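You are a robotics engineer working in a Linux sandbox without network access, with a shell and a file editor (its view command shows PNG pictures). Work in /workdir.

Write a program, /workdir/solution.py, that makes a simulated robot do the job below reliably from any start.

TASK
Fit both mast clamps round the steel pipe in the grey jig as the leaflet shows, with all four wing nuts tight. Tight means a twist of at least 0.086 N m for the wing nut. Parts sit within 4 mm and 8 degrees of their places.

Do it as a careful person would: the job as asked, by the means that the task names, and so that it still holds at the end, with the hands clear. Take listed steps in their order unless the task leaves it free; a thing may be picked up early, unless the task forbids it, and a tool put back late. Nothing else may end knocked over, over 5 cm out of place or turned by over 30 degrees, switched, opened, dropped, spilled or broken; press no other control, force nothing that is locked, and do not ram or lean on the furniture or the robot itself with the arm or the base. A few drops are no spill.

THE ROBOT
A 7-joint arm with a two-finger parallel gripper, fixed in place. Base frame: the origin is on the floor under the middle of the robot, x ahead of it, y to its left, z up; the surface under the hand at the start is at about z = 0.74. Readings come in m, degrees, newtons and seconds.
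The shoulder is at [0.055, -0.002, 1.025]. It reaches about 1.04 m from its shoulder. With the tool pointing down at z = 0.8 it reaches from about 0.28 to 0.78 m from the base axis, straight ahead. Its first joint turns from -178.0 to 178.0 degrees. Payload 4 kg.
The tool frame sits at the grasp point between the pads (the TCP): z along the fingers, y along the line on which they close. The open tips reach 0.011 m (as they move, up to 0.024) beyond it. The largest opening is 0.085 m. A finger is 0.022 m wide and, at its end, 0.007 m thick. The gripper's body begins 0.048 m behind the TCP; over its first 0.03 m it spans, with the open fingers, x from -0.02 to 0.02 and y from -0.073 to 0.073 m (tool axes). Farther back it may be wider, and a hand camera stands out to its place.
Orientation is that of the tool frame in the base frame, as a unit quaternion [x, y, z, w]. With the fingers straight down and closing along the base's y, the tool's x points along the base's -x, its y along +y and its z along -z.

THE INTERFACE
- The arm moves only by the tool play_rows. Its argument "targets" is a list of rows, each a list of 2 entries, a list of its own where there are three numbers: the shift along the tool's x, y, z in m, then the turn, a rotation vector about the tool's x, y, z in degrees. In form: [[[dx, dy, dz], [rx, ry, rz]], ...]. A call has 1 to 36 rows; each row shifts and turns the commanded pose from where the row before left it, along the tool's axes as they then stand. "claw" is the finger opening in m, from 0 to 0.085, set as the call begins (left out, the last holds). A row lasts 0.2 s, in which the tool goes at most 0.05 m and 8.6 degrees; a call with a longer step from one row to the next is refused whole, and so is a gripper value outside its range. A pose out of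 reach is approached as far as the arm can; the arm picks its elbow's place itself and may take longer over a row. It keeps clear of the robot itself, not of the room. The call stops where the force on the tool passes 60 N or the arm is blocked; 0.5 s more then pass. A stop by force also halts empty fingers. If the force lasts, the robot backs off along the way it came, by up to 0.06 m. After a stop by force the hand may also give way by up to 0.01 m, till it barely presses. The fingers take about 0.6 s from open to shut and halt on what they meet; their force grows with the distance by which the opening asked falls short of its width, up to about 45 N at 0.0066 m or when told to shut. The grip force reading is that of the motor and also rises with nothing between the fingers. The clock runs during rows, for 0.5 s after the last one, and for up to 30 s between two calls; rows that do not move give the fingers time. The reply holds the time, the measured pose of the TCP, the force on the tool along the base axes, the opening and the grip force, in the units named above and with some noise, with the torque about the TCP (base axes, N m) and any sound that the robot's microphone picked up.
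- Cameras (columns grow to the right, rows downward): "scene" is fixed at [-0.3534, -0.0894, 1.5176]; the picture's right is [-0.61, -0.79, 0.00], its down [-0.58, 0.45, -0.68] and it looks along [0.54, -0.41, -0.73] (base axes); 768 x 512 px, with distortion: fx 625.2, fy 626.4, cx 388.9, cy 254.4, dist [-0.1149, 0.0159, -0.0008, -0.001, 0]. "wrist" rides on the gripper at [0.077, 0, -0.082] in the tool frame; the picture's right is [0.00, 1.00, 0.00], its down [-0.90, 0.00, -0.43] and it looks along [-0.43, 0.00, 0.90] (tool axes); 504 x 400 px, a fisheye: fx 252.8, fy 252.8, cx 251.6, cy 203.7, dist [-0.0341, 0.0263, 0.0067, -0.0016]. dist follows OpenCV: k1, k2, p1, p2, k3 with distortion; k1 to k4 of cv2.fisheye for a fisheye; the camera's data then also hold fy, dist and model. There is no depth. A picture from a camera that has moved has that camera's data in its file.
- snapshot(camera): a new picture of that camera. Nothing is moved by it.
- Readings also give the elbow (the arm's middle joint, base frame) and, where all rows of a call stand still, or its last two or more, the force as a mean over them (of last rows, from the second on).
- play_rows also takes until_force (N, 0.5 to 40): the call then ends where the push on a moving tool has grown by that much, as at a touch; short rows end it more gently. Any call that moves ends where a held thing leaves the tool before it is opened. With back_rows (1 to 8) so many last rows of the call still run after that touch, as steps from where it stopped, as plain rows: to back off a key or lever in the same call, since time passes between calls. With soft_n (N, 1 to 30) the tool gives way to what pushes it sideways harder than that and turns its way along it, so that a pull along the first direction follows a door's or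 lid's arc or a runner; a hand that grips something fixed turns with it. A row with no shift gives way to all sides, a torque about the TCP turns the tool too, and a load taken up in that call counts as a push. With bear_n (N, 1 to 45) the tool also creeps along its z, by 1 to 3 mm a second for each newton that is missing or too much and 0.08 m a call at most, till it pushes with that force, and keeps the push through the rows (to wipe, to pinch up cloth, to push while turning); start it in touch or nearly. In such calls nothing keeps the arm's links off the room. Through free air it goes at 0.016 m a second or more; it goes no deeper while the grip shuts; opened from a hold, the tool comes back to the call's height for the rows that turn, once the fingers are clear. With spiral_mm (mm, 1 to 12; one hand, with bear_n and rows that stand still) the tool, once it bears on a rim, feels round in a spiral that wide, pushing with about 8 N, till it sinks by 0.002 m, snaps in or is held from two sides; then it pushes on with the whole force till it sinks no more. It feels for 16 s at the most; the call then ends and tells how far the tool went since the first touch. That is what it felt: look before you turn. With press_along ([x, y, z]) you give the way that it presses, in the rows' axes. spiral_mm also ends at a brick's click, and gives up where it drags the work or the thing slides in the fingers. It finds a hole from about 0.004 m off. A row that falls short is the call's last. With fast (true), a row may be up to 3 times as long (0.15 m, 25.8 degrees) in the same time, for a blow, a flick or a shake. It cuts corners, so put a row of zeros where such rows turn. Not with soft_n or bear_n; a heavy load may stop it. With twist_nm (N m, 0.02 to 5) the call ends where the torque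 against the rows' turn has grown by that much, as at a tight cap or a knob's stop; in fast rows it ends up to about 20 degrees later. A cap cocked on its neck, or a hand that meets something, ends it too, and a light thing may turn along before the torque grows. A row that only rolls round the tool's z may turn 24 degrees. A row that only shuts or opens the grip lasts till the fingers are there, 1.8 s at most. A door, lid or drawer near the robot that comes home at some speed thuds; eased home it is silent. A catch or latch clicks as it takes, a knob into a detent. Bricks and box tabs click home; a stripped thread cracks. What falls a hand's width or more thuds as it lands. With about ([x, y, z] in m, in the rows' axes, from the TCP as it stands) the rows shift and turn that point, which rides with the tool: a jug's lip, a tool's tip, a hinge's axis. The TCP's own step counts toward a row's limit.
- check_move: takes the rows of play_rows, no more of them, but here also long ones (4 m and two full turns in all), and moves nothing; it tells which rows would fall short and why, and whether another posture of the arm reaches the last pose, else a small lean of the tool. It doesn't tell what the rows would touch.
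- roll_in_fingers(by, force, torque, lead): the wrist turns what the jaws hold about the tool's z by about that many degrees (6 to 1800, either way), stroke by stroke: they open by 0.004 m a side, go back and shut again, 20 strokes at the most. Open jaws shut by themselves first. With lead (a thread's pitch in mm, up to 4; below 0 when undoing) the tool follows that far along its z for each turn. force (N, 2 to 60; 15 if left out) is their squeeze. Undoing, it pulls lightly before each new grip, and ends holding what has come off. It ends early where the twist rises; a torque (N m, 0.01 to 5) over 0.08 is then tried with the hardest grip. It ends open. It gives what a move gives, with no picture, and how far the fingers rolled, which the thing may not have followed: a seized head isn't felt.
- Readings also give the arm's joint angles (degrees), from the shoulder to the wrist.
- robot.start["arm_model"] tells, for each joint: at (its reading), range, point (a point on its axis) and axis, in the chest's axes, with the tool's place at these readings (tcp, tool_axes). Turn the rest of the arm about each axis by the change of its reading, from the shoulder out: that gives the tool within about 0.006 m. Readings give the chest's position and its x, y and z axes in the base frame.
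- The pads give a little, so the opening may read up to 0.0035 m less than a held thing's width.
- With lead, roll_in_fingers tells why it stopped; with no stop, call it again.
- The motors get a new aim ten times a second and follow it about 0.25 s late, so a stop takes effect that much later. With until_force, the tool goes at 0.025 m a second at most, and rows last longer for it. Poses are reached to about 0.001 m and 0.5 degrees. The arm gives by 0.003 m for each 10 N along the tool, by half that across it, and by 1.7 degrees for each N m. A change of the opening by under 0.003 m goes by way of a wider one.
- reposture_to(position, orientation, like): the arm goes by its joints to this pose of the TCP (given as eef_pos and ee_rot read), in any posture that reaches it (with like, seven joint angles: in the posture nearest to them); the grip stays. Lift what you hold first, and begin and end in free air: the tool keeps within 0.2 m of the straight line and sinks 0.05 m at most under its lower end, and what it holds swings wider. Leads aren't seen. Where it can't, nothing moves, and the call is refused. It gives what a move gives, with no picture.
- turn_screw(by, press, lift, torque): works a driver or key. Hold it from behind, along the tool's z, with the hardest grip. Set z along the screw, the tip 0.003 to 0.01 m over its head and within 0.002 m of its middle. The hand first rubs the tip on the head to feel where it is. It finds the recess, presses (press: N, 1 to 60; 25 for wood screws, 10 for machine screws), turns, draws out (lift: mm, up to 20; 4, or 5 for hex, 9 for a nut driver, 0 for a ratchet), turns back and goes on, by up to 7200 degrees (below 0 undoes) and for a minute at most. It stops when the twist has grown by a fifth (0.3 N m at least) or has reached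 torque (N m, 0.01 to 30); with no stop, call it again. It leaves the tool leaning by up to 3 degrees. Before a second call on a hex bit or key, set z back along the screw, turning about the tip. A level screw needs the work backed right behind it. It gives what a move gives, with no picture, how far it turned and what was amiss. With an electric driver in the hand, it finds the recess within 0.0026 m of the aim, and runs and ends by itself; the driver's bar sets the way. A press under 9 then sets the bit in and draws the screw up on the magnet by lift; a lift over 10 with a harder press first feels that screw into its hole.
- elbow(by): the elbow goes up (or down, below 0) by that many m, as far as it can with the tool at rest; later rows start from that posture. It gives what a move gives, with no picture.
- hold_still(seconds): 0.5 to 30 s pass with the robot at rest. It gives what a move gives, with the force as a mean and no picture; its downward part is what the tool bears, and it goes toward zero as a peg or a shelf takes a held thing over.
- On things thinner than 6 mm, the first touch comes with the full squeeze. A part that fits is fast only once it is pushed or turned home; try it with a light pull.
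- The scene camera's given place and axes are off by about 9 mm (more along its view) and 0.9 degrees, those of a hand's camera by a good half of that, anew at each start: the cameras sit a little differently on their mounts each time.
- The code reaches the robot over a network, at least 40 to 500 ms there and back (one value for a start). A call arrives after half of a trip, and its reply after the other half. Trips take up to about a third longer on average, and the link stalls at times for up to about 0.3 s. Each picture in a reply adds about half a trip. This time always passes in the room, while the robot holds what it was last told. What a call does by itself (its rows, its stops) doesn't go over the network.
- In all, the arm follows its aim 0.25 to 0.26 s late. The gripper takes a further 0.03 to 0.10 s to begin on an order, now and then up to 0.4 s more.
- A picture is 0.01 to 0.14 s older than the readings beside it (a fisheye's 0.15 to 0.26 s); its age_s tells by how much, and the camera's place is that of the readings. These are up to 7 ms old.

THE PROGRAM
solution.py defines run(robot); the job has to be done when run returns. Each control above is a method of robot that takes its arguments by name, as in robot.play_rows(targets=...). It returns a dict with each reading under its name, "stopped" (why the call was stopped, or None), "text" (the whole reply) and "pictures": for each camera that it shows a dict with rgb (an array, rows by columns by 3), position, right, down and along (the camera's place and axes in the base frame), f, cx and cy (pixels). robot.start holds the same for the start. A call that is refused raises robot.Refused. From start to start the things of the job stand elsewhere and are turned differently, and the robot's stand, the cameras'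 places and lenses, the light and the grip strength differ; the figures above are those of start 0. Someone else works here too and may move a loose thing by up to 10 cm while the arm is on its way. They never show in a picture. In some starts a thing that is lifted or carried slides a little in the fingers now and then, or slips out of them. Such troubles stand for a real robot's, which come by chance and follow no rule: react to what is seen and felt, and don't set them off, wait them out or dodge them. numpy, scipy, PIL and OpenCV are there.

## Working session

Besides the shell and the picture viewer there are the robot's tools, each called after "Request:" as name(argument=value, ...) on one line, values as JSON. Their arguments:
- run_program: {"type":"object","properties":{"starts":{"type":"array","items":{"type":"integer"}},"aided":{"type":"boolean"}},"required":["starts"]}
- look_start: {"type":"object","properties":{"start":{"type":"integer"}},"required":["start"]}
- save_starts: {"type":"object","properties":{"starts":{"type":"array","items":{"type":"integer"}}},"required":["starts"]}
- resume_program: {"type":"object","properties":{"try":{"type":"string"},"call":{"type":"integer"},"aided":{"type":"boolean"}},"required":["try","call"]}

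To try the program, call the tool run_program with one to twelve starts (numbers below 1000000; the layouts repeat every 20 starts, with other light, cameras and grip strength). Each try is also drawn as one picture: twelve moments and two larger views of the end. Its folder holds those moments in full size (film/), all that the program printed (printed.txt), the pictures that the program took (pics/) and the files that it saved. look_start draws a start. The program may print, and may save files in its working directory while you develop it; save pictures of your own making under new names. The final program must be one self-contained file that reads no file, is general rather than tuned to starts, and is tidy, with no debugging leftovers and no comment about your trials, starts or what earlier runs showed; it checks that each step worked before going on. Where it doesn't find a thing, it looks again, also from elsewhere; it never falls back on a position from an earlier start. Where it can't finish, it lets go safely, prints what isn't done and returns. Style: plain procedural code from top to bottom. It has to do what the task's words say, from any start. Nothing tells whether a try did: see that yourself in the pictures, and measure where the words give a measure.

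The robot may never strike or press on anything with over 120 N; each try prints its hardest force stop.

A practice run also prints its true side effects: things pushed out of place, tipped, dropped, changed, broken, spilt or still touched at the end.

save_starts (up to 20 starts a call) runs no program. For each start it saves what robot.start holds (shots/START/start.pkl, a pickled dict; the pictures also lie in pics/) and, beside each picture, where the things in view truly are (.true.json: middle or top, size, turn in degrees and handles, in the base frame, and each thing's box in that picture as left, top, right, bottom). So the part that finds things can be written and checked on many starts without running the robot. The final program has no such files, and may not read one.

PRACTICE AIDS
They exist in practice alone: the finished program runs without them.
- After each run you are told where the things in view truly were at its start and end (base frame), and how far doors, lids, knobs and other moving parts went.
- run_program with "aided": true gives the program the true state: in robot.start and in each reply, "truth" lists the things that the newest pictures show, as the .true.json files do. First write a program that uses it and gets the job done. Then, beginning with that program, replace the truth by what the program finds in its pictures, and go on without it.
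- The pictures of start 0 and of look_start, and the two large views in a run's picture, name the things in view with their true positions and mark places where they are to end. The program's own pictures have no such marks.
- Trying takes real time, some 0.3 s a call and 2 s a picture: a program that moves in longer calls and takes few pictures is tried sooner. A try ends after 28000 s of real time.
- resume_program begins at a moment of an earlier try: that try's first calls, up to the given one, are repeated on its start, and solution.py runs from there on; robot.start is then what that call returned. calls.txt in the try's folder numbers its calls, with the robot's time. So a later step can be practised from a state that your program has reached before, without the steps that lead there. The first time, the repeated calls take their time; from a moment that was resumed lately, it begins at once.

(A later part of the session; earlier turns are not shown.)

Request:
run_program(starts=[93,96,99], aided=true)

```text
start 93: the program ran to its end; ended at 882 s after 391 calls; force stops 0; side effects: none; picture: runs/028_start93/film.png
truly, at the start (base frame, m): grey clamp jig middle [0.531, 0.1, 0.773], turned -163.0 degrees; short steel pipe middle [0.671, 0.427, 0.77], turned -89.0 degrees; u-bolt middle [0.57, 0.477, 0.758], turned -179.0 degrees; pipe saddle middle [0.623, -0.121, 0.756], turned -10.0 degrees; u-bolt middle [0.572, 0.373, 0.758], turned -179.0 degrees; pipe saddle middle [0.438, -0.138, 0.752], turned 2.0 degrees; wing nut middle [0.72, 0.22, 0.75], turned -89.0 degrees; wing nut middle [0.724, -0.206, 0.75], turned 33.0 degrees; wing nut middle [0.637, -0.216, 0.754], turned 61.0 degrees; wing nut middle [0.463, -0.039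, 0.75], turned -104.0 degrees
truly, at the end (base frame, m): grey clamp jig middle [0.531, 0.1, 0.773], turned -163.0 degrees; short steel pipe middle [0.671, 0.427, 0.77], turned -89.0 degrees; u-bolt middle [0.57, 0.477, 0.758], turned -179.0 degrees; pipe saddle middle [0.623, -0.121, 0.756], turned -10.0 degrees; u-bolt middle [0.572, 0.373, 0.758], turned -179.0 degrees; pipe saddle middle [0.438, -0.138, 0.752], turned 2.0 degrees; wing nut middle [0.72, 0.22, 0.75], turned -89.0 degrees; wing nut middle [0.724, -0.206, 0.75], turned 33.0 degrees; wing nut middle [0.509, -0.331, 0.75], turned -51.0 degrees; wing nut middle [0.463, -0.039, 0.75], turned -104.0 degrees; blue shorts middle [0.732, -0.359, 0.772]; red saddle tray middle [0.608, -0.13, 0.746], turned -90.0 degrees

start 96: the program ran to its end; ended at 718 s after 409 calls; force stops 0; side effects: none; picture: runs/028_start96/film.png
truly, at the start (base frame, m): grey clamp jig middle [0.466, 0.215, 0.773], turned 113.0 degrees; short steel pipe middle [0.615, 0.463, 0.77], turned -93.0 degrees; u-bolt middle [0.516, 0.519, 0.758], turned 177.0 degrees; pipe saddle middle [0.585, -0.081, 0.756], turned 158.0 degrees; u-bolt middle [0.512, 0.415, 0.758], turned 177.0 degrees; pipe saddle middle [0.402, -0.162, 0.752], turned 27.0 degrees; wing nut middle [0.605, -0.171, 0.754], turned -142.0 degrees; wing nut middle [0.696, -0.029, 0.75], turned 57.0 degrees; wing nut middle [0.646, 0.119, 0.75], turned 82.0 degrees; wing nut middle [0.413, -0.004, 0.75], turned 146.0 degrees; red pipe tray middle [0.56, 0.465, 0.749], turned -93.0 degrees
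truly, at the end (base frame, m): grey clamp jig middle [0.466, 0.215, 0.773], turned 113.0 degrees; short steel pipe middle [0.615, 0.463, 0.77], turned -93.0 degrees; u-bolt middle [0.516, 0.519, 0.758], turned 177.0 degrees; pipe saddle middle [0.585, -0.081, 0.756], turned 158.0 degrees; u-bolt middle [0.512, 0.415, 0.758], turned 177.0 degrees; pipe saddle middle [0.402, -0.162, 0.752], turned 27.0 degrees; wing nut middle [0.525, -0.381, 0.747], turned -126.0 degrees; wing nut middle [0.696, -0.029, 0.75], turned 57.0 degrees; wing nut middle [0.646, 0.119, 0.75], turned 82.0 degrees; wing nut middle [0.413, -0.004, 0.75], turned 146.0 degrees; blue shorts middle [0.682, -0.309, 0.772]; red saddle tray middle [0.558, -0.08, 0.746], turned -90.0 degrees

start 99: the program ran to its end; ended at 858 s after 414 calls; force stops 0; side effects: none; picture: runs/028_start99/film.png
truly, at the start (base frame, m): grey clamp jig middle [0.514, -0.013, 0.773], turned 180.0 degrees; short steel pipe middle [0.662, 0.311, 0.77], turned -85.0 degrees; u-bolt middle [0.557, 0.353, 0.758], turned -175.0 degrees; pipe saddle middle [0.666, -0.185, 0.756], turned -90.0 degrees; u-bolt middle [0.566, 0.25, 0.758], turned -175.0 degrees; pipe saddle middle [0.494, -0.27, 0.752], turned 165.0 degrees; wing nut middle [0.704, 0.046, 0.75], turned 60.0 degrees; wing nut middle [0.593, -0.273, 0.754], turned -133.0 degrees; wing nut middle [0.695, -0.229, 0.754], turned -148.0 degrees; wing nut middle [0.591, -0.387, 0.75], turned 167.0 degrees; red saddle tray middle [0.628, -0.23, 0.746], turned -90.0 degrees
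truly, at the end (base frame, m): grey clamp jig middle [0.514, -0.013, 0.773], turned 180.0 degrees; short steel pipe middle [0.662, 0.311, 0.77], turned -85.0 degrees; u-bolt middle [0.557, 0.353, 0.758], turned -175.0 degrees; pipe saddle middle [0.666, -0.185, 0.756], turned -90.0 degrees; u-bolt middle [0.566, 0.25, 0.758], turned -175.0 degrees; pipe saddle middle [0.494, -0.27, 0.752], turned 165.0 degrees; wing nut middle [0.704, 0.046, 0.75], turned 60.0 degrees; wing nut middle [0.543, -0.488, 0.747], turned 31.0 degrees; wing nut middle [0.695, -0.229, 0.754], turned -148.0 degrees; wing nut middle [0.591, -0.387, 0.75], turned 167.0 degrees; blue shorts middle [0.732, -0.459, 0.772]; red saddle tray middle [0.628, -0.23, 0.746], turned -90.0 degrees
```

```bash
cd /workdir; ls; ls runs 2>/dev/null | tail; cat sh.sh; wc -l src/*.py
```

```text
brief.sh
build.py
cal0.npy
cal0.py
dbgv.py
dev.py
ds.py
ed.py
endstate.py
exp1.py
exp2.py
exp3.py
exp4.py
exp5.py
exp6.py
exp7.py
exp8.py
geo.py
geo2.py
lay.py
lay2.py
lib0.py
mont.py
mounts.pkl
nutlog.py
o1.txt
o2.txt
out.txt
par.sh
pics
rows.txt
runs
sh.sh
shots
show.py
solution.py
src
src_022
start0
t1.py
t10.py
t11.py
t11b.py
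t12.py
t13.py
t14.py
t15.py
t16.py
t17.py
t18.py
t19.py
t2.py
t20.py
t21.py
t22.py
t23.py
t24.py
t25.py
t26.py
t27.py
t28.py
t3.py
t4.py
t5.py
t6.py
t7.py
t8.py
t9.py
v1.py
vis0.py
027_start75
027_start76
027_start77
027_start78
027_start80
027_start81
027_start82
028_start93
028_start96
028_start99
#!/bin/bash
# sh.sh start [grep-pattern] : show out.txt of the latest run of a start
cut -c1-${W:-170} $(ls -d /workdir/runs/*_start$1 | tail -1)/out.txt | grep -v travel | grep -E "${2:-.}"
  264 src/a_motion.py
  195 src/b_shapes.py
  177 src/c_vision.py
   45 src/collect.py
  231 src/d_find.py
   33 src/dbg.py
  310 src/e_plan.py
  193 src/f_look.py
  140 src/g_hand.py
  343 src/h_job.py
   24 src/test_drop.py
   35 src/test_fall.py
   51 src/test_roll.py
 2041 total
```

```bash
cd /workdir; for s in 93 96 99; do echo == $s; ./sh.sh $s 'RESULT|rolled|SETB' | cut -c1-200; done; cat src/test_roll.py
```

```text
== 93
209 p17 rolled True -1.3 [0.2, -0.4, -0.1]
223 p19 RESULT 123 0.004 0.0012 60 90 -> 123 moved 1
240 p19 rolled True -1.8 [0.6, -0.5, 0.4]
252 p21 RESULT 123 0.006 0.0012 45 90 -> 90 moved 7
269 p21 rolled False -2.8 [0.4, -0.1, -0.1]
283 p23 RESULT 90 0.006 0.0012 60 0 -> 0 moved 9
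360 p26 rolled False -2.0 [0.3, -0.2, -0.5]
371 p28 RESULT 123 0.006 0.0005 45 90 -> 123 moved 0
384 p28 rolled True -1.6 [-1.0, -0.2, 1.1]
396 p30 RESULT 123 0.004 0.0005 60 90 -> 123 moved 1
413 p30 rolled True -1.3 [0.0, 0.1, 0.2]
425 p32 RESULT 123 0.004 0.0005 60 90 -> 123 moved 1
438 p32 rolled True -1.7 [-0.4, -0.5, -0.7]
450 p34 RESULT 123 0.006 0.0005 45 90 -> 123 moved 1
464 p34 rolled True -1.8 [-0.3, -0.3, -0.5]
476 p36 RESULT 123 0.004 0.0005 45 90 -> 123 moved 0
491 p36 rolled True -1.7 [0.1, -0.1, -0.1]
503 p38 RESULT 123 0.004 0.0005 60 90 -> 123 moved 0
522 p38 rolled True -1.4 [-0.5, -0.4, 1.4]
535 p40 RESULT 123 0.004 0.0005 45 0 -> 90 moved 7
560 p40 rolled False -3.3 [-1.5, 0.1, 0.5]
575 p42 RESULT 90 0.0025 0.0005 45 90 -> 90 moved 0
596 p42 rolled False -2.9 [0.5, -0.5, 0.4]
611 p44 RESULT 90 0.006 0.0012 45 0 -> 90 moved 2
633 p44 rolled True -2.5 [-0.4, -0.9, 0.1]
647 p46 RESULT 90 0.006 0.0012 60 90 -> 0 moved 11
676 p47 SETBACK a move was stopped: stopped in row 9: the held thing left the tool; the commanded pose is now the measured one
777 p54 rolled True -1.9 [0.3, -1.4, 4.2]
788 p56 RESULT 123 0.006 0.0012 60 0 -> 123 moved 2
801 p56 rolled True -1.6 [-1.5, -2.0, 6.8]
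812 p58 RESULT 123 0.0025 0.0012 60 0 -> 123 moved 2
827 p58 rolled False -2.1 [-0.3, 0.7, 5.6]
838 p60 RESULT 123 0.0025 0.0012 45 0 -> 123 moved 2
851 p60 rolled True -1.8 [0.0, -0.7, 3.2]
862 p62 RESULT 123 0.0025 0.0005 45 0 -> 90 moved 6
880 p62 rolled False -2.6 [0.4, 0.6, -0.2]
== 96
204 p19 SETBACK the nut has moved
295 p26 rolled True -1.0 [0.0, -0.1, -0.2]
306 p28 RESULT 123 0.006 0.0012 45 0 -> 123 moved 0
318 p28 rolled True -0.9 [0.0, -0.1, 0.3]
326 p30 RESULT 123 0.006 0.0005 45 0 -> 123 moved 0
338 p30 rolled True -1.1 [1.8, 0.2, 9.0]
346 p32 RESULT 123 0.0025 0.0012 60 0 -> 123 moved 7
359 p32 rolled True -1.0 [-0.7, 0.3, -0.5]
367 p34 RESULT 123 0.006 0.0005 60 0 -> 123 moved 1
380 p34 rolled True -1.2 [0.6, -0.1, -0.3]
390 p36 RESULT 123 0.006 0.0012 60 0 -> 123 moved 1
403 p36 rolled True -0.8 [0.0, 0.1, 1.0]
412 p38 RESULT 123 0.0025 0.0005 45 90 -> 123 moved 0
427 p38 rolled True -0.8 [-0.2, 0.2, 0.8]
436 p40 RESULT 123 0.004 0.0012 45 90 -> 90 moved 6
447 p40 rolled True -2.0 [0.3, -0.4, -0.3]
456 p42 RESULT 90 0.0025 0.0012 60 90 -> 123 moved 7
470 p42 rolled True -1.0 [0.0, -0.1, 1.3]
479 p44 RESULT 123 0.004 0.0012 60 90 -> 90 moved 6
493 p44 rolled False -2.0 [-1.2, 0.5, 0.2]
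502 p46 RESULT 90 0.004 0.0012 60 90 -> 123 moved 8
516 p46 rolled True -0.7 [0.5, -0.7, 0.4]
525 p48 RESULT 123 0.0025 0.0005 45 90 -> 123 moved 1
539 p48 rolled True -1.0 [-0.4, 0.0, 0.2]
548 p50 RESULT 123 0.006 0.0005 60 90 -> 123 moved 0
562 p50 rolled True -1.2 [0.3, 0.1, -0.1]
570 p52 RESULT 123 0.0025 0.0005 45 90 -> 123 moved 1
583 p52 rolled True -0.5 [-0.3, 0.2, 0.1]
592 p54 RESULT 123 0.004 0.0012 60 90 -> 123 moved 1
606 p54 rolled True -0.8 [0.4, 1.0, 2.9]
615 p56 RESULT 123 0.006 0.0012 45 90 -> 90 moved 6
631 p56 rolled True -2.0 [-0.2, -0.2, 0.4]
640 p58 RESULT 90 0.0025 0.0012 45 0 -> 0 moved 8
716 p63 rolled True -1.1 [1.3, 0.0, 0.7]
== 99
186 p17 rolled True -1.8 [-0.8, 0.6, 5.5]
196 p19 RESULT 123 0.0025 0.0005 60 0 -> 123 moved 1
213 p19 rolled True -2.0 [1.3, -0.5, -0.8]
226 p21 RESULT 123 0.0025 0.0012 60 90 -> 123 moved 1
244 p21 rolled False -1.4 [-0.1, 0.6, 0.3]
255 p23 RESULT 123 0.0025 0.0012 45 90 -> 123 moved 1
270 p23 rolled True -1.7 [0.1, 0.7, -0.4]
282 p25 RESULT 123 0.0025 0.0012 60 90 -> 123 moved 1
297 p25 rolled True -2.0 [-0.7, -0.5, 0.4]
308 p27 RESULT 123 0.0025 0.0005 45 90 -> 123 moved 1
326 p27 rolled True -1.8 [0.4, -0.3, 0.5]
337 p29 RESULT 123 0.0025 0.0005 45 90 -> 123 moved 1
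354 p29 rolled False -1.6 [-1.8, -0.9, 4.7]
363 p31 RESULT 123 0.004 0.0012 60 0 -> 123 moved 2
380 p31 rolled False -1.8 [0.6, -0.5, 0.4]
391 p33 RESULT 123 0.0025 0.0005 60 90 -> 123 moved 1
409 p33 rolled True -1.4 [0.2, -1.0, 0.2]
420 p35 RESULT 123 0.006 0.0012 45 90 -> 123 moved 1
439 p35 rolled True -1.8 [-1.5, -0.1, 0.5]
450 p37 RESULT 123 0.0025 0.0012 45 90 -> 123 moved 1
468 p37 rolled True -1.5 [0.9, -0.4, -0.2]
480 p39 RESULT 123 0.004 0.0012 45 90 -> 123 moved 1
499 p39 rolled False -1.9 [-2.1, -0.4, 5.0]
510 p41 RESULT 123 0.0025 0.0005 60 0 -> 123 moved 2
523 p41 rolled False -1.7 [0.0, -1.6, 5.6]
532 p43 RESULT 123 0.0025 0.0012 60 0 -> 123 moved 1
546 p43 rolled True -1.7 [-0.4, -0.2, 2.5]
556 p45 RESULT 123 0.0025 0.0012 45 0 -> 90 moved 6
572 p45 rolled False -2.9 [-0.1, -0.3, 0.3]
583 p47 RESULT 90 0.006 0.0005 60 0 -> 90 moved 1
599 p47 rolled False -2.8 [0.8, 0.5, -0.4]
608 p49 RESULT 90 0.0025 0.0012 45 0 -> 0 moved 10

def _tilt(item):
    T = [t for t in TRUTH[0] or [] if t['name'] == 'wing nut']
    return min(T, key=lambda t: np.linalg.norm(item.p - t['centre']))['tilt']
def _topple(item, views, rng):
    hold, pose, final = choose(item, [])
    grasp(item, hold, views)
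    must(move(drawn_in(S.p + 0.035 * UP, S.R), step=0.015))
    spot = _SPOT; a = azimuth(spot)
    R = pointing_down(a + 90 * rng.choice([1, -1]), 58, a + 180 + rng.uniform(-25, 25))
    travel(spot + 0.045 * UP, R)
    at = carried(item); S.held = None; rest(4, claw=0.04); nudge(0.04 * UP)
    item.p = np.r_[at.p[:2], S.table + 0.01]
def _roll(item, views, overlap, preload, end, across):
    flat = laid_flat(item)
    toward = -unit(flat.R[:, 2] * [1, 1, 0])
    rim = flat.p + 0.008 * unit(UP - flat.R[2, 2] * flat.R[:, 2])
    Rs = [pointing_down(bearing(toward) + yaw + across) for yaw in (0, 180)]
    R = min(Rs, key=lambda R: abs(twist_at(rim, R)))
    half = 0.007 if across else 0.011
    p = rim + (half - overlap) * toward + finger_tip(0) * UP
    travel(p + 0.03 * UP, R, claw=0)
    settle(p + 0.005 * UP, R, 0.0006)
    touched = feel(-0.009 * UP, 2.5, 0.001)
    z = measured()[0][2]
    start = np.r_[S.p[:2], z]; r = 0.016; a0 = -np.arcsin(overlap / r)
    poses = [(start + r * ((np.sin(a) - np.sin(a0)) * toward + (np.cos(a) - np.cos(a0)) * UP) - preload * UP, R) for a in np.linspace(a0, np.radians(end), 9)]
    must(follow(poses + poses[-1:]))
    log('rolled', touched, round((z - p[2]) * 1e3, 1), S.reply['ft_force'])
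    must(nudge(0.003 * toward + 0.03 * UP, 0.01))
def _run(robot):
    global _SPOT
    begin(robot); attempt(survey)
    rng = np.random.default_rng(int(robot.start["pictures"]["wrist"]["rgb"].sum()))
    item = min(of_kind('nut'), key=lambda t: abs(radius(t.p) - .55)); last = None
    _SPOT = min(free_spots(item, 3), key=lambda s: abs(wrap(azimuth(s) - S.middle)))
    for n in range(ROUNDS):
        try:
            if not any(item is t for t in S.things):
                search('nut'); item = S.things[-1]
            before = item.p
            views = locate(item)
            if last: log('RESULT', *last, '->', _tilt(item), 'moved', round(np.linalg.norm(item.p - before) * 1e3))
            last = None
            if item.R[2, 2] > 0.7: _topple(item, views, rng)
            else:
                v = (float(rng.choice([.0025, .004, .006])), float(rng.choice([.0005, .0012])), int(rng.choice([45, 60])), int(rng.choice([0, 90])))
                last = (_tilt(item), *v); _roll(item, views, *v)
        except Setback as e:
            log('SETBACK', e); back_off()
            if S.held: put_down(S.held, S.held, np.inf)
```

```bash
cd /workdir; cat src/a_motion.py src/b_shapes.py
```

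```text
"""Fits two mast clamps round a steel pipe in a jig: U-bolts, pipe, saddles, wing nuts."""
from itertools import product
from types import SimpleNamespace

import cv2
import numpy as np
from scipy import ndimage
from scipy.spatial import KDTree
from scipy.spatial.transform import Rotation

X, Y, UP = np.eye(3)

# What the program knows: the robot, its last reply, its commanded pose and the things found.
S = SimpleNamespace()


class Setback(Exception):
    """A step did not work out; it may be tried again."""


# ---------------------------------------------------------------- geometry

def unit(v):
    return v / (np.linalg.norm(v, axis=-1, keepdims=True) + 1e-12)


def heading(degrees):
    return np.array([np.cos(np.radians(degrees)), np.sin(np.radians(degrees)), 0.0])


def bearing(v):
    return np.degrees(np.arctan2(v[1], v[0]))


def wrap(degrees, period=360):
    return (degrees + period / 2) % period - period / 2


def spin(vector):
    """The rotation matrix of a rotation vector in degrees."""
    return Rotation.from_rotvec(np.radians(vector)).as_matrix()


def turn_between(R0, R1):
    """The rotation vector in degrees, in the axes of R0, that leads to R1."""
    return np.degrees(Rotation.from_matrix(R0.T @ R1).as_rotvec())


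def turn_onto(a, b):
    """The shortest rotation vector in degrees from one direction to another."""
    return unit(np.cross(a, b) + 1e-9 * X) * np.degrees(np.arccos(np.clip(a @ b, -1, 1)))


def pointing_down(yaw, lean=0.0, toward=0.0):
    """Tool axes with x heading to yaw, the back of the hand then leaning toward a heading."""
    R = np.column_stack([heading(yaw), heading(yaw - 90), -UP])
    return spin(lean * heading(toward + 90)) @ R


# ---------------------------------------------------------------- the arm

def learn_arm(start):
    S.arm, S.chest = start["arm_model"], np.array(start["chest position"])
    point = np.array(S.arm["point"])
    S.shoulder = S.chest + [point[0][0], point[0][1], point[1][2]]
    S.upper_arm = np.linalg.norm(point[3] - point[1])
    S.forearm = np.linalg.norm(point[5] - point[3])
    S.hand_length = np.linalg.norm(S.arm["tcp"] - point[5])


def azimuth(p):
    return bearing(p - S.shoulder)


def radius(p):
    return np.linalg.norm((p - S.shoulder)[:2])


def forward(joints):
    """The pose of the tool at these joint angles."""
    p, R = np.array(S.arm["tcp"]), np.array(S.arm["tool_axes"]).T
    for point, axis, angle in list(zip(S.arm["point"], S.arm["axis"], joints - np.array(S.arm["at"])))[::-1]:
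        turn = spin(angle * np.array(axis))
        p, R = point + turn @ (p - point), turn @ R
    return S.chest + p, R


def posture(p, R):
    """The joint angles that reach a pose with the elbow up. The last three are the wrist's swing, bend and twist."""
    wrist = p - S.hand_length * R[:, 2] - S.shoulder
    stretch, out = np.linalg.norm(wrist), heading(bearing(wrist))
    rise = np.arcsin(wrist[2] / stretch)
    upper, lower = (np.arccos(min(1, max(-1, (stretch ** 2 + a ** 2 - b ** 2) / (2 * stretch * a))))
                    for a, b in ((S.upper_arm, S.forearm), (S.forearm, S.upper_arm)))
    x, y, z = (np.cos(rise - lower) * out + np.sin(rise - lower) * UP) @ R
    inward = (np.sin(rise - lower) * out - np.cos(rise - lower) * UP) @ R[:, 2]
    sideways = out[1] * R[0, 2] - out[0] * R[1, 2]
    sign = -1 if inward < -0.4 * np.hypot(x, y) else 1
    return np.degrees([np.arctan2(out[1], out[0]), np.pi / 2 - rise - upper, 0, upper + lower,
                       np.arctan2(sign * sideways, sign * inward), sign * np.arccos(z), np.arctan2(sign * y, sign * x)])


def twist_at(p, R):
    return posture(p, R)[6]


def reachable(p, R):
    *_, elbow, _, bend, twist = posture(p, R)
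    return 15 < elbow < 141 and -75 < bend < 112 and abs(twist) < (168 if bend > 20 else 135) and radius(p) > 0.28


def well_bent(joints):
    """Whether the wrist is so far from straight that a move from or to here cannot flip it over."""
    return joints[5] > 18 and abs(joints[4]) < 80


def with_twist(p, R, twist):
    """The tool axes R rolled so that the last joint reads this twist."""
    return R @ spin((twist_at(p, R) - twist) * UP)


def drawn_in(p, R):
    """The place p, moved along the arm's radius if that is needed to reach it."""
    out = heading(azimuth(p))
    for shift in sorted(np.arange(-0.3, 0.3, 0.005), key=abs):
        if reachable(p + shift * out, with_twist(p + shift * out, R, 0)):
            return p + shift * out
    return p


def measured():
    return np.array(S.reply["eef_pos"]), Rotation.from_quat(S.reply["ee_rot"]).as_matrix()


def joints_now():
    return np.array(S.reply["joint angles"])


def follow(poses, **options):
    """Leads the tool through these poses. Returns why it was stopped, or None."""
    for first in range(0, len(poses), 36):
        rows = []
        for p, R in poses[first:first + 36]:
            rows.append([(S.R.T @ (p - S.p)).tolist(), turn_between(S.R, R).tolist()])
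            S.p, S.R = p, R
        S.reply = S.robot.play_rows(targets=rows, **options)
        note("rows", len(rows), options)
        p, R = measured()
        astray = np.linalg.norm(p - S.p) > 0.012 or np.linalg.norm(turn_between(R, S.R)) > 4
        stopped = S.reply["stopped"] or ("fell short" if astray or "out of reach" in S.reply["text"] else None)
        if stopped:
            S.p, S.R = p, R
            return stopped
    return None


def must(stopped, unless=None):
    if stopped and not (unless and unless in stopped):
        raise Setback("a move was stopped: " + stopped)


def eased(count):
    """Fractions of a way, in about count even steps with a gentler first and last one."""
    steps = np.ones(max(1, int(np.ceil(count))))
    if len(steps) > 1:
        steps = np.r_[0.4, steps, 0.4]
    return np.cumsum(steps) / steps.sum()


def line(p0, R0, p1, R1, step=0.04):
    turn = turn_between(R0, R1)
    count = max(np.linalg.norm(p1 - p0) / step, np.linalg.norm(turn) / 8)
    return [(p0 + t * (p1 - p0), R0 @ spin(t * turn)) for t in eased(count)]


def unrolled(p, z):
    """Tool axes along z with x pointing away from the robot."""
    x = unit(np.cross(z, heading(azimuth(p) + 90)))
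    return np.column_stack([x, np.cross(z, x), z])


def arc(p0, R0, p1, R1):
    """Poses round the robot from one pose to another that keep the last joint in its range."""
    def winding(p, R):
        twist = twist_at(p, R)
        return twist + wrap(-turn_between(unrolled(p, R[:, 2]), R)[2] - twist)

    roll0, roll1 = winding(p0, R0), winding(p1, R1)
    if R0 is S.R:
        joints = joints_now()
        roll0 += 360 * round((joints[6] + joints[4] * np.cos(np.radians(joints[5])) - roll0) / 360)
    swing = wrap(azimuth(p1) - azimuth(p0))

    def pose(t):
        p = S.shoulder + (radius(p0) + t * (radius(p1) - radius(p0))) * heading(azimuth(p0) + t * swing)
        p[2] = p0[2] + t * (p1[2] - p0[2])
        z = spin(t * swing * UP) @ unit((1 - t) * R0[:, 2] + t * spin(-swing * UP) @ R1[:, 2])
        return p, unrolled(p, z) @ spin(-(roll0 + t * (roll1 - roll0)) * UP)

    fine = [pose(t) for t in np.linspace(0, 1, 21)]
    cost = np.cumsum([0] + [max(np.linalg.norm(b[0] - a[0]) / 0.042, np.linalg.norm(turn_between(a[1], b[1])) / 7.6) + 1e-9
                            for a, b in zip(fine, fine[1:])])
    return [pose(np.interp(t * cost[-1], cost, np.linspace(0, 1, 21))) for t in eased(cost[-1])]


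def move(p, R=None, step=0.04, **options):
    """Goes in a straight line."""
    return follow(line(S.p, S.R, p, S.R if R is None else R, step), **options)


def rest(rows=2, **options):
    return follow([(S.p, S.R)] * rows, **options)


def settle(p, R, within=0.0008):
    """Goes to a pose close by and takes out what the readings show to be missing."""
    must(follow(line(S.p, S.R, p, R) + [(p, R)]))
    for gain in (0.7, 0.5, 0.4):
        at, axes = measured()
        if np.linalg.norm((p - at) * [1, 1, 0.7]) < within and np.linalg.norm(turn_between(axes, R)) < 0.7:
            return
        pose = (S.p + gain * (p - at), S.R @ spin(gain * turn_between(axes, R)))
        must(follow(line(S.p, S.R, *pose) + [pose]))


def roll(degrees, feed=0.0, about=np.zeros(3), before=0, step=22.5, **options):
    """Rolls the tool round its z, through the point about, feeding it along z."""
    count = max(1, int(np.ceil(abs(degrees) / step)))
    poses = []
    for t in np.arange(1, count + 1) / count:
        R = S.R @ spin(t * degrees * UP)
        poses.append((S.p + S.R @ (about + t * feed * UP) - R @ about, R))
    return follow([(S.p, S.R)] * before + poses, **options)


def mean_force():
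    """The force on the tool at rest."""
    must(rest(3))
    text = S.reply["text"]
    if "mean force: [" not in text:
        return np.array(S.reply["ft_force"])
    return np.array(text.split("mean force: [")[1].split("]")[0].split(","), float)


def reposture(joints):
    """Goes to a posture by the joints, in pieces that keep the tool near a straight line."""
    pieces = int(np.abs(joints - joints_now()).max() / 55) + 1
    for like in np.linspace(joints_now(), joints, pieces + 1)[1:]:
        p, R = forward(like)
        S.reply = S.robot.reposture_to(position=p.tolist(), orientation=Rotation.from_matrix(R).as_quat().tolist(),
                                       like=like.tolist())
        S.p, S.R = measured()
        note("reposture", like.round())
        must(S.reply["stopped"])


def raise_elbow():
    """Undoes the drift of the elbow. With the upper arm near upright, that takes a move by the joints."""
    _, shoulder, swivel = joints_now()[:3]
    if abs(swivel) > 20 and shoulder > 12:
        S.reply = S.robot.elbow(by=0.3)
        note("elbow")
    elif abs(swivel) > 35 and S.p[2] > S.table + 0.15 and reachable(S.p, S.R):
        reposture(posture(S.p, S.R))


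# ---------------------------------------------------------------- shapes
# A thing has a kind, a place p and axes R. Its shape is a table of edge samples for finding it
# in pictures: point, tangent, the normals of the two faces that meet there, and a rod's radius.

PLATE_TOP, POST_TOP, POST_X = 0.011, 0.066, 0.052
LEG_Y, ROD, BOLT_LENGTH, BOLT_TIPS = 0.0285, 0.0039, 0.0763, 0.0877
PIPE_RADIUS, PIPE_AXIS = 0.024, 0.044
SADDLE_HEIGHT, SADDLE_TOP, HOLE = 0.024, 0.079, 0.0045
HUB_TOP = 0.0095
TRAY_FLOOR, TRAY_RIM, RAIL_TOP = 0.004, 0.013, 0.014
TRAY_HALF = {"tray": (0.1055, 0.1), "pipe tray": (0.1078, 0.102)}
LEAFLET_FOOT, LEAFLET_RIDGE = np.array([0, -0.093, 0.0]), np.array([0, 0.05, 0.265])


def samples(points, tangents, face_a, face_b, rod=0.0):
    points = np.asarray(points, float)
    columns = [np.broadcast_to(np.asarray(v, float), points.shape) for v in (points, unit(tangents), face_a, face_b)]
    return np.hstack(columns + [np.full((len(points), 1), rod)])


def edge(a, b, face_a, face_b, spacing, rod=0.0):
    a, b = np.array(a, float), np.array(b, float)
    count = max(1, round(np.linalg.norm(b - a) / spacing))
    return samples(a + ((np.arange(count) + 0.5) / count)[:, None] * (b - a), b - a, face_a, face_b, rod)


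def circle(centre, size, count, u=X, v=Y, hole=False):
    """The rim of a disc whose face looks along u x v, or that of a hole."""
    angle = 2 * np.pi * (np.arange(count)[:, None] + 0.5) / count
    out, face = np.cos(angle) * u + np.sin(angle) * v, np.cross(u, v)
    return samples(centre + size * out, np.cross(face, out), face, -face if hole else out)


def rod_sides(a, b, size, spacing):
    return np.vstack([edge(a, b, 0, 0, spacing, side * size) for side in (1, -1)])


def rectangle(centre, half_x, half_y, spacing, face=UP, cut=0.0):
    """The rim of a block's upper or lower face, without the last bit at the corners."""
    sides = ((X, half_x, Y, half_y), (-X, half_x, Y, half_y), (Y, half_y, X, half_x), (-Y, half_y, X, half_x))
    return np.vstack([edge(centre + out * far - along * (half - cut), centre + out * far + along * (half - cut),
                           face, out, spacing) for out, far, along, half in sides])


def jig_edges():
    """Origin on the table under its middle, x along the pipe."""
    return np.vstack([rectangle(PLATE_TOP * UP, 0.11, 0.055, 0.006, cut=0.002),
                      rectangle(0 * UP, 0.11, 0.055, 0.012, -UP, cut=0.002)])


def tray_edges(half_x, half_y):
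    """Origin on the table under its middle. Its outline is the rim on the far sides and the foot on the near ones."""
    rim = rectangle(0.011 * UP, half_x + 0.0005, half_y + 0.0005, 0.006, cut=0.012)
    foot = rectangle(0.003 * UP, half_x - 0.001, half_y - 0.001, 0.006, cut=0.012)
    rim[:, 6:9] = rim[:, 9:12] = 0.3 * UP - rim[:, 9:12]
    foot[:, 6:9] = foot[:, 9:12] = foot[:, 9:12] - 0.3 * UP
    return np.vstack([rim, foot])


def leaflet_edges():
    """Origin on the table under its middle, y away from the robot."""
    corners = LEAFLET_FOOT + np.array([[-0.21], [0.21]]) * X
    rise = LEAFLET_RIDGE - LEAFLET_FOOT
    return np.vstack([edge(*corners, UP, -Y, 0.01)] + [edge(c, c + 0.8 * rise, UP, -Y, 0.01) for c in corners])


def bolt_line(count):
    """Points on the centre line of a U-bolt's bend, with their tangents."""
    angle = np.pi * (np.arange(count)[:, None] + 0.5) / count
    out = np.cos(angle) * Y - np.sin(angle) * UP
    return (LEG_Y + ROD - BOLT_LENGTH) * UP + LEG_Y * out, np.cross(X, out)


def bolt_edges():
    """Origin between its tips, y across the legs, z out of the tips."""
    parts = [samples(*bolt_line(22), 0, 0, side * ROD) for side in (1, -1)]
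    for tip in (LEG_Y * Y, -LEG_Y * Y):
        parts += [rod_sides(tip, tip + (LEG_Y + ROD - BOLT_LENGTH) * UP, ROD, 0.004), circle(tip, 0.0036, 12)]
    return np.vstack(parts)


def pipe_ends():
    return np.vstack([circle(0.09 * X, PIPE_RADIUS, 36, Y, UP), circle(-0.09 * X, PIPE_RADIUS, 36, UP, Y)])


def pipe_edges():
    """Origin in its middle, x along it."""
    return np.vstack([rod_sides(-0.09 * X, 0.09 * X, PIPE_RADIUS, 0.006), pipe_ends()])


def saddle_edges():
    """Origin in the middle of its top, x along it."""
    parts = []
    wall = np.array([[-41, -2], [-41, -16], [-31, -24], [-20, -24], [-12, -15], [0, -12],
                     [12, -15], [20, -24], [31, -24], [41, -16], [41, -2]]) / 1000
    for side in (1, -1):
        parts += [edge([-0.04, side * 0.014, -0.0005], [0.04, side * 0.014, -0.0005], UP, side * Y, 0.003),
                  edge([side * 0.041, -0.012, 0], [side * 0.041, 0.012, 0], UP, -UP, 0.002),
                  circle(side * LEG_Y * X, HOLE, 16, hole=True)]
        corners = np.insert(wall, 1, side * 0.014, axis=1)
        parts += [edge(a, b, side * Y - 0.2 * UP, side * Y - 0.2 * UP, 0.004) for a, b in zip(corners, corners[1:])]
    return np.vstack(parts)


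def nut_edges():
    """Origin in the middle of its foot, x along the wings."""
    foot = circle(0 * UP, 0.008, 20, Y, X)
    foot[:, 11] = 0.15
    parts = [circle(HUB_TOP * UP, 0.004, 20, hole=True), circle(HUB_TOP * UP, 0.0064, 20), foot]
    lobe = np.array([[7.5, 10.5], [11, 16.5], [14, 18.7], [17, 17.8], [19, 14], [15.5, 6.5], [8.5, 3]]) / 1000
    for end, side in product((1, -1), repeat=2):
        corners = np.insert(lobe * [end, 1], 1, side * 0.0015, axis=1)
        for a, b in zip(corners, corners[1:]):
            parts.append(edge(a, b, unit(np.cross(b - a, end * Y)), side * Y, 0.0022))
        parts.append(edge([end * 0.0188, 0, 0.015], [end * 0.0188, side * 0.0012, 0.015], UP, end * X, 0.001))
    return np.vstack(parts)


EDGES = {"jig": jig_edges(), "bolt": bolt_edges(), "pipe": pipe_edges(), "saddle": saddle_edges(), "nut": nut_edges(),
         "leaflet": leaflet_edges(),
         **{kind: tray_edges(*half) for kind, half in TRAY_HALF.items()}}


def block(low, high, spacing):
    """Points on the faces of a block."""
    axes = [np.linspace(a, b, int(np.ceil(abs(b - a) / spacing)) + 1) for a, b in zip(low, high)]
    points = np.array(list(product(*axes)))
    return points[((points == low) | (points == high)).any(1)]


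def tube(middles, tangents, size, count):
    """Points round a centre line that lies in the plane of y and z."""
    angle = 2 * np.pi * np.arange(count)[:, None, None] / count
    return (middles + size * (np.cos(angle) * X + np.sin(angle) * np.cross(X, tangents))).reshape(-1, 3)


def solids():
    """For each kind of thing, points on its surface."""
    posts = [block((x * POST_X - 0.0083, y * 0.026, PLATE_TOP), (x * POST_X + 0.0083, y * 0.0415, POST_TOP), 0.004)
             for x, y in product((1, -1), repeat=2)]
    legs = [y * LEG_Y * Y - depth * UP for y in (1, -1) for depth in np.linspace(0, 0.044, 13)]
    saddle = block((-0.041, -0.014, -SADDLE_HEIGHT), (0.041, 0.014, 0), 0.004)
    arch = np.interp(abs(saddle[:, 0]), [0, 0.012, 0.02, 0.031, 0.041], [-0.012, -0.015, -0.025, -0.025, -0.016])
    wings = block((-0.019, -0.0015, 0.003), (0.019, 0.0015, 0.019), 0.003)
    wings = wings[(abs(wings[:, 0]) > 0.006 + 0.6 * (wings[:, 2] - 0.01)) & (abs(wings[:, 0]) < 0.008 + wings[:, 2])]
    hub = [circle(z * UP, size, 16)[:, :3] for z, size in ((0, 0.008), (0.005, 0.0072), (HUB_TOP, 0.0064))]
    slope = np.linspace(LEAFLET_FOOT, LEAFLET_RIDGE, 30) + np.linspace(-0.21, 0.21, 43)[:, None, None] * X
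    shapes = {"jig": [block((-0.11, -0.055, 0), (0.11, 0.055, PLATE_TOP), 0.006)] + posts,
              "bolt": [tube(*bolt_line(24), ROD, 8), tube(np.array(legs), UP, ROD, 8)],
              "pipe": [circle(x * X, PIPE_RADIUS, 30, Y, UP)[:, :3] for x in np.linspace(-0.09, 0.09, 37)],
              "saddle": [saddle[saddle[:, 2] >= arch]], "nut": [wings] + hub, "leaflet": [slope.reshape(-1, 3)]}
    for kind, (x, y) in TRAY_HALF.items():
        shapes[kind] = [rectangle(z * UP, x - inset, y - inset, 0.003)[:, :3]
                        for z, inset in product((0.007, TRAY_RIM), (0, 0.003))]
        shapes[kind].append(block((-x, -y, TRAY_FLOOR), (x, y, TRAY_FLOOR), 0.008))
    shapes["pipe tray"] += [block((-0.095, y - 0.002, RAIL_TOP), (0.095, y + 0.002, RAIL_TOP), 0.004) for y in (0.0225, 0.0655)]
    return {kind: np.vstack(parts) for kind, parts in shapes.items()}


SOLID = solids()


def thing(kind, p, R):
    return SimpleNamespace(kind=kind, p=np.array(p, float), R=R, score=0.0, place=None, rank=0, snags=[])


def copy_of(item):
    return thing(item.kind, item.p, item.R)


def body(item):
    return item.p + SOLID[item.kind] @ item.R.T


def finger_tip(opening):
    """How far the finger tips reach beyond the TCP."""
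    return 0.011 + np.sqrt(0.05715 ** 2 - (opening / 2 - 0.0052) ** 2) - 0.0433


def hand_boxes(opening):
    """The hand as boxes in the tool's axes, each as its lowest and highest corner. The fingers come first."""
    tip, y = finger_tip(opening), opening / 2
    finger = np.array([[[-0.011, y, tip - 0.016], [0.011, y + 0.0075, tip]],
                       [[-0.011, y, tip - 0.030], [0.011, y + 0.016, tip - 0.016]],
                       [[-0.014, y, tip - 0.040], [0.014, y + 0.025, tip - 0.030]],
                       [[-0.020, y - 0.004, tip - 0.062], [0.020, y + 0.033, tip - 0.040]],
                       [[-0.020, 0.005, -0.100], [0.020, max(0.066, y + 0.032), tip - 0.062]]])
    other = np.sort(finger * [1, -1, 1], axis=1)
    body = [[[-0.038, -0.043, -0.160], [0.038, 0.043, -0.064]],
            [[0.030, -0.020, -0.112], [0.098, 0.020, -0.066]],
            [[-0.065, -0.048, -0.200], [0.085, 0.048, -0.105]],
            [[-0.050, -0.050, -0.360], [0.050, 0.050, -0.200]]]
    return np.concatenate([np.stack([finger, other], axis=1).reshape(-1, 2, 3), body])
```

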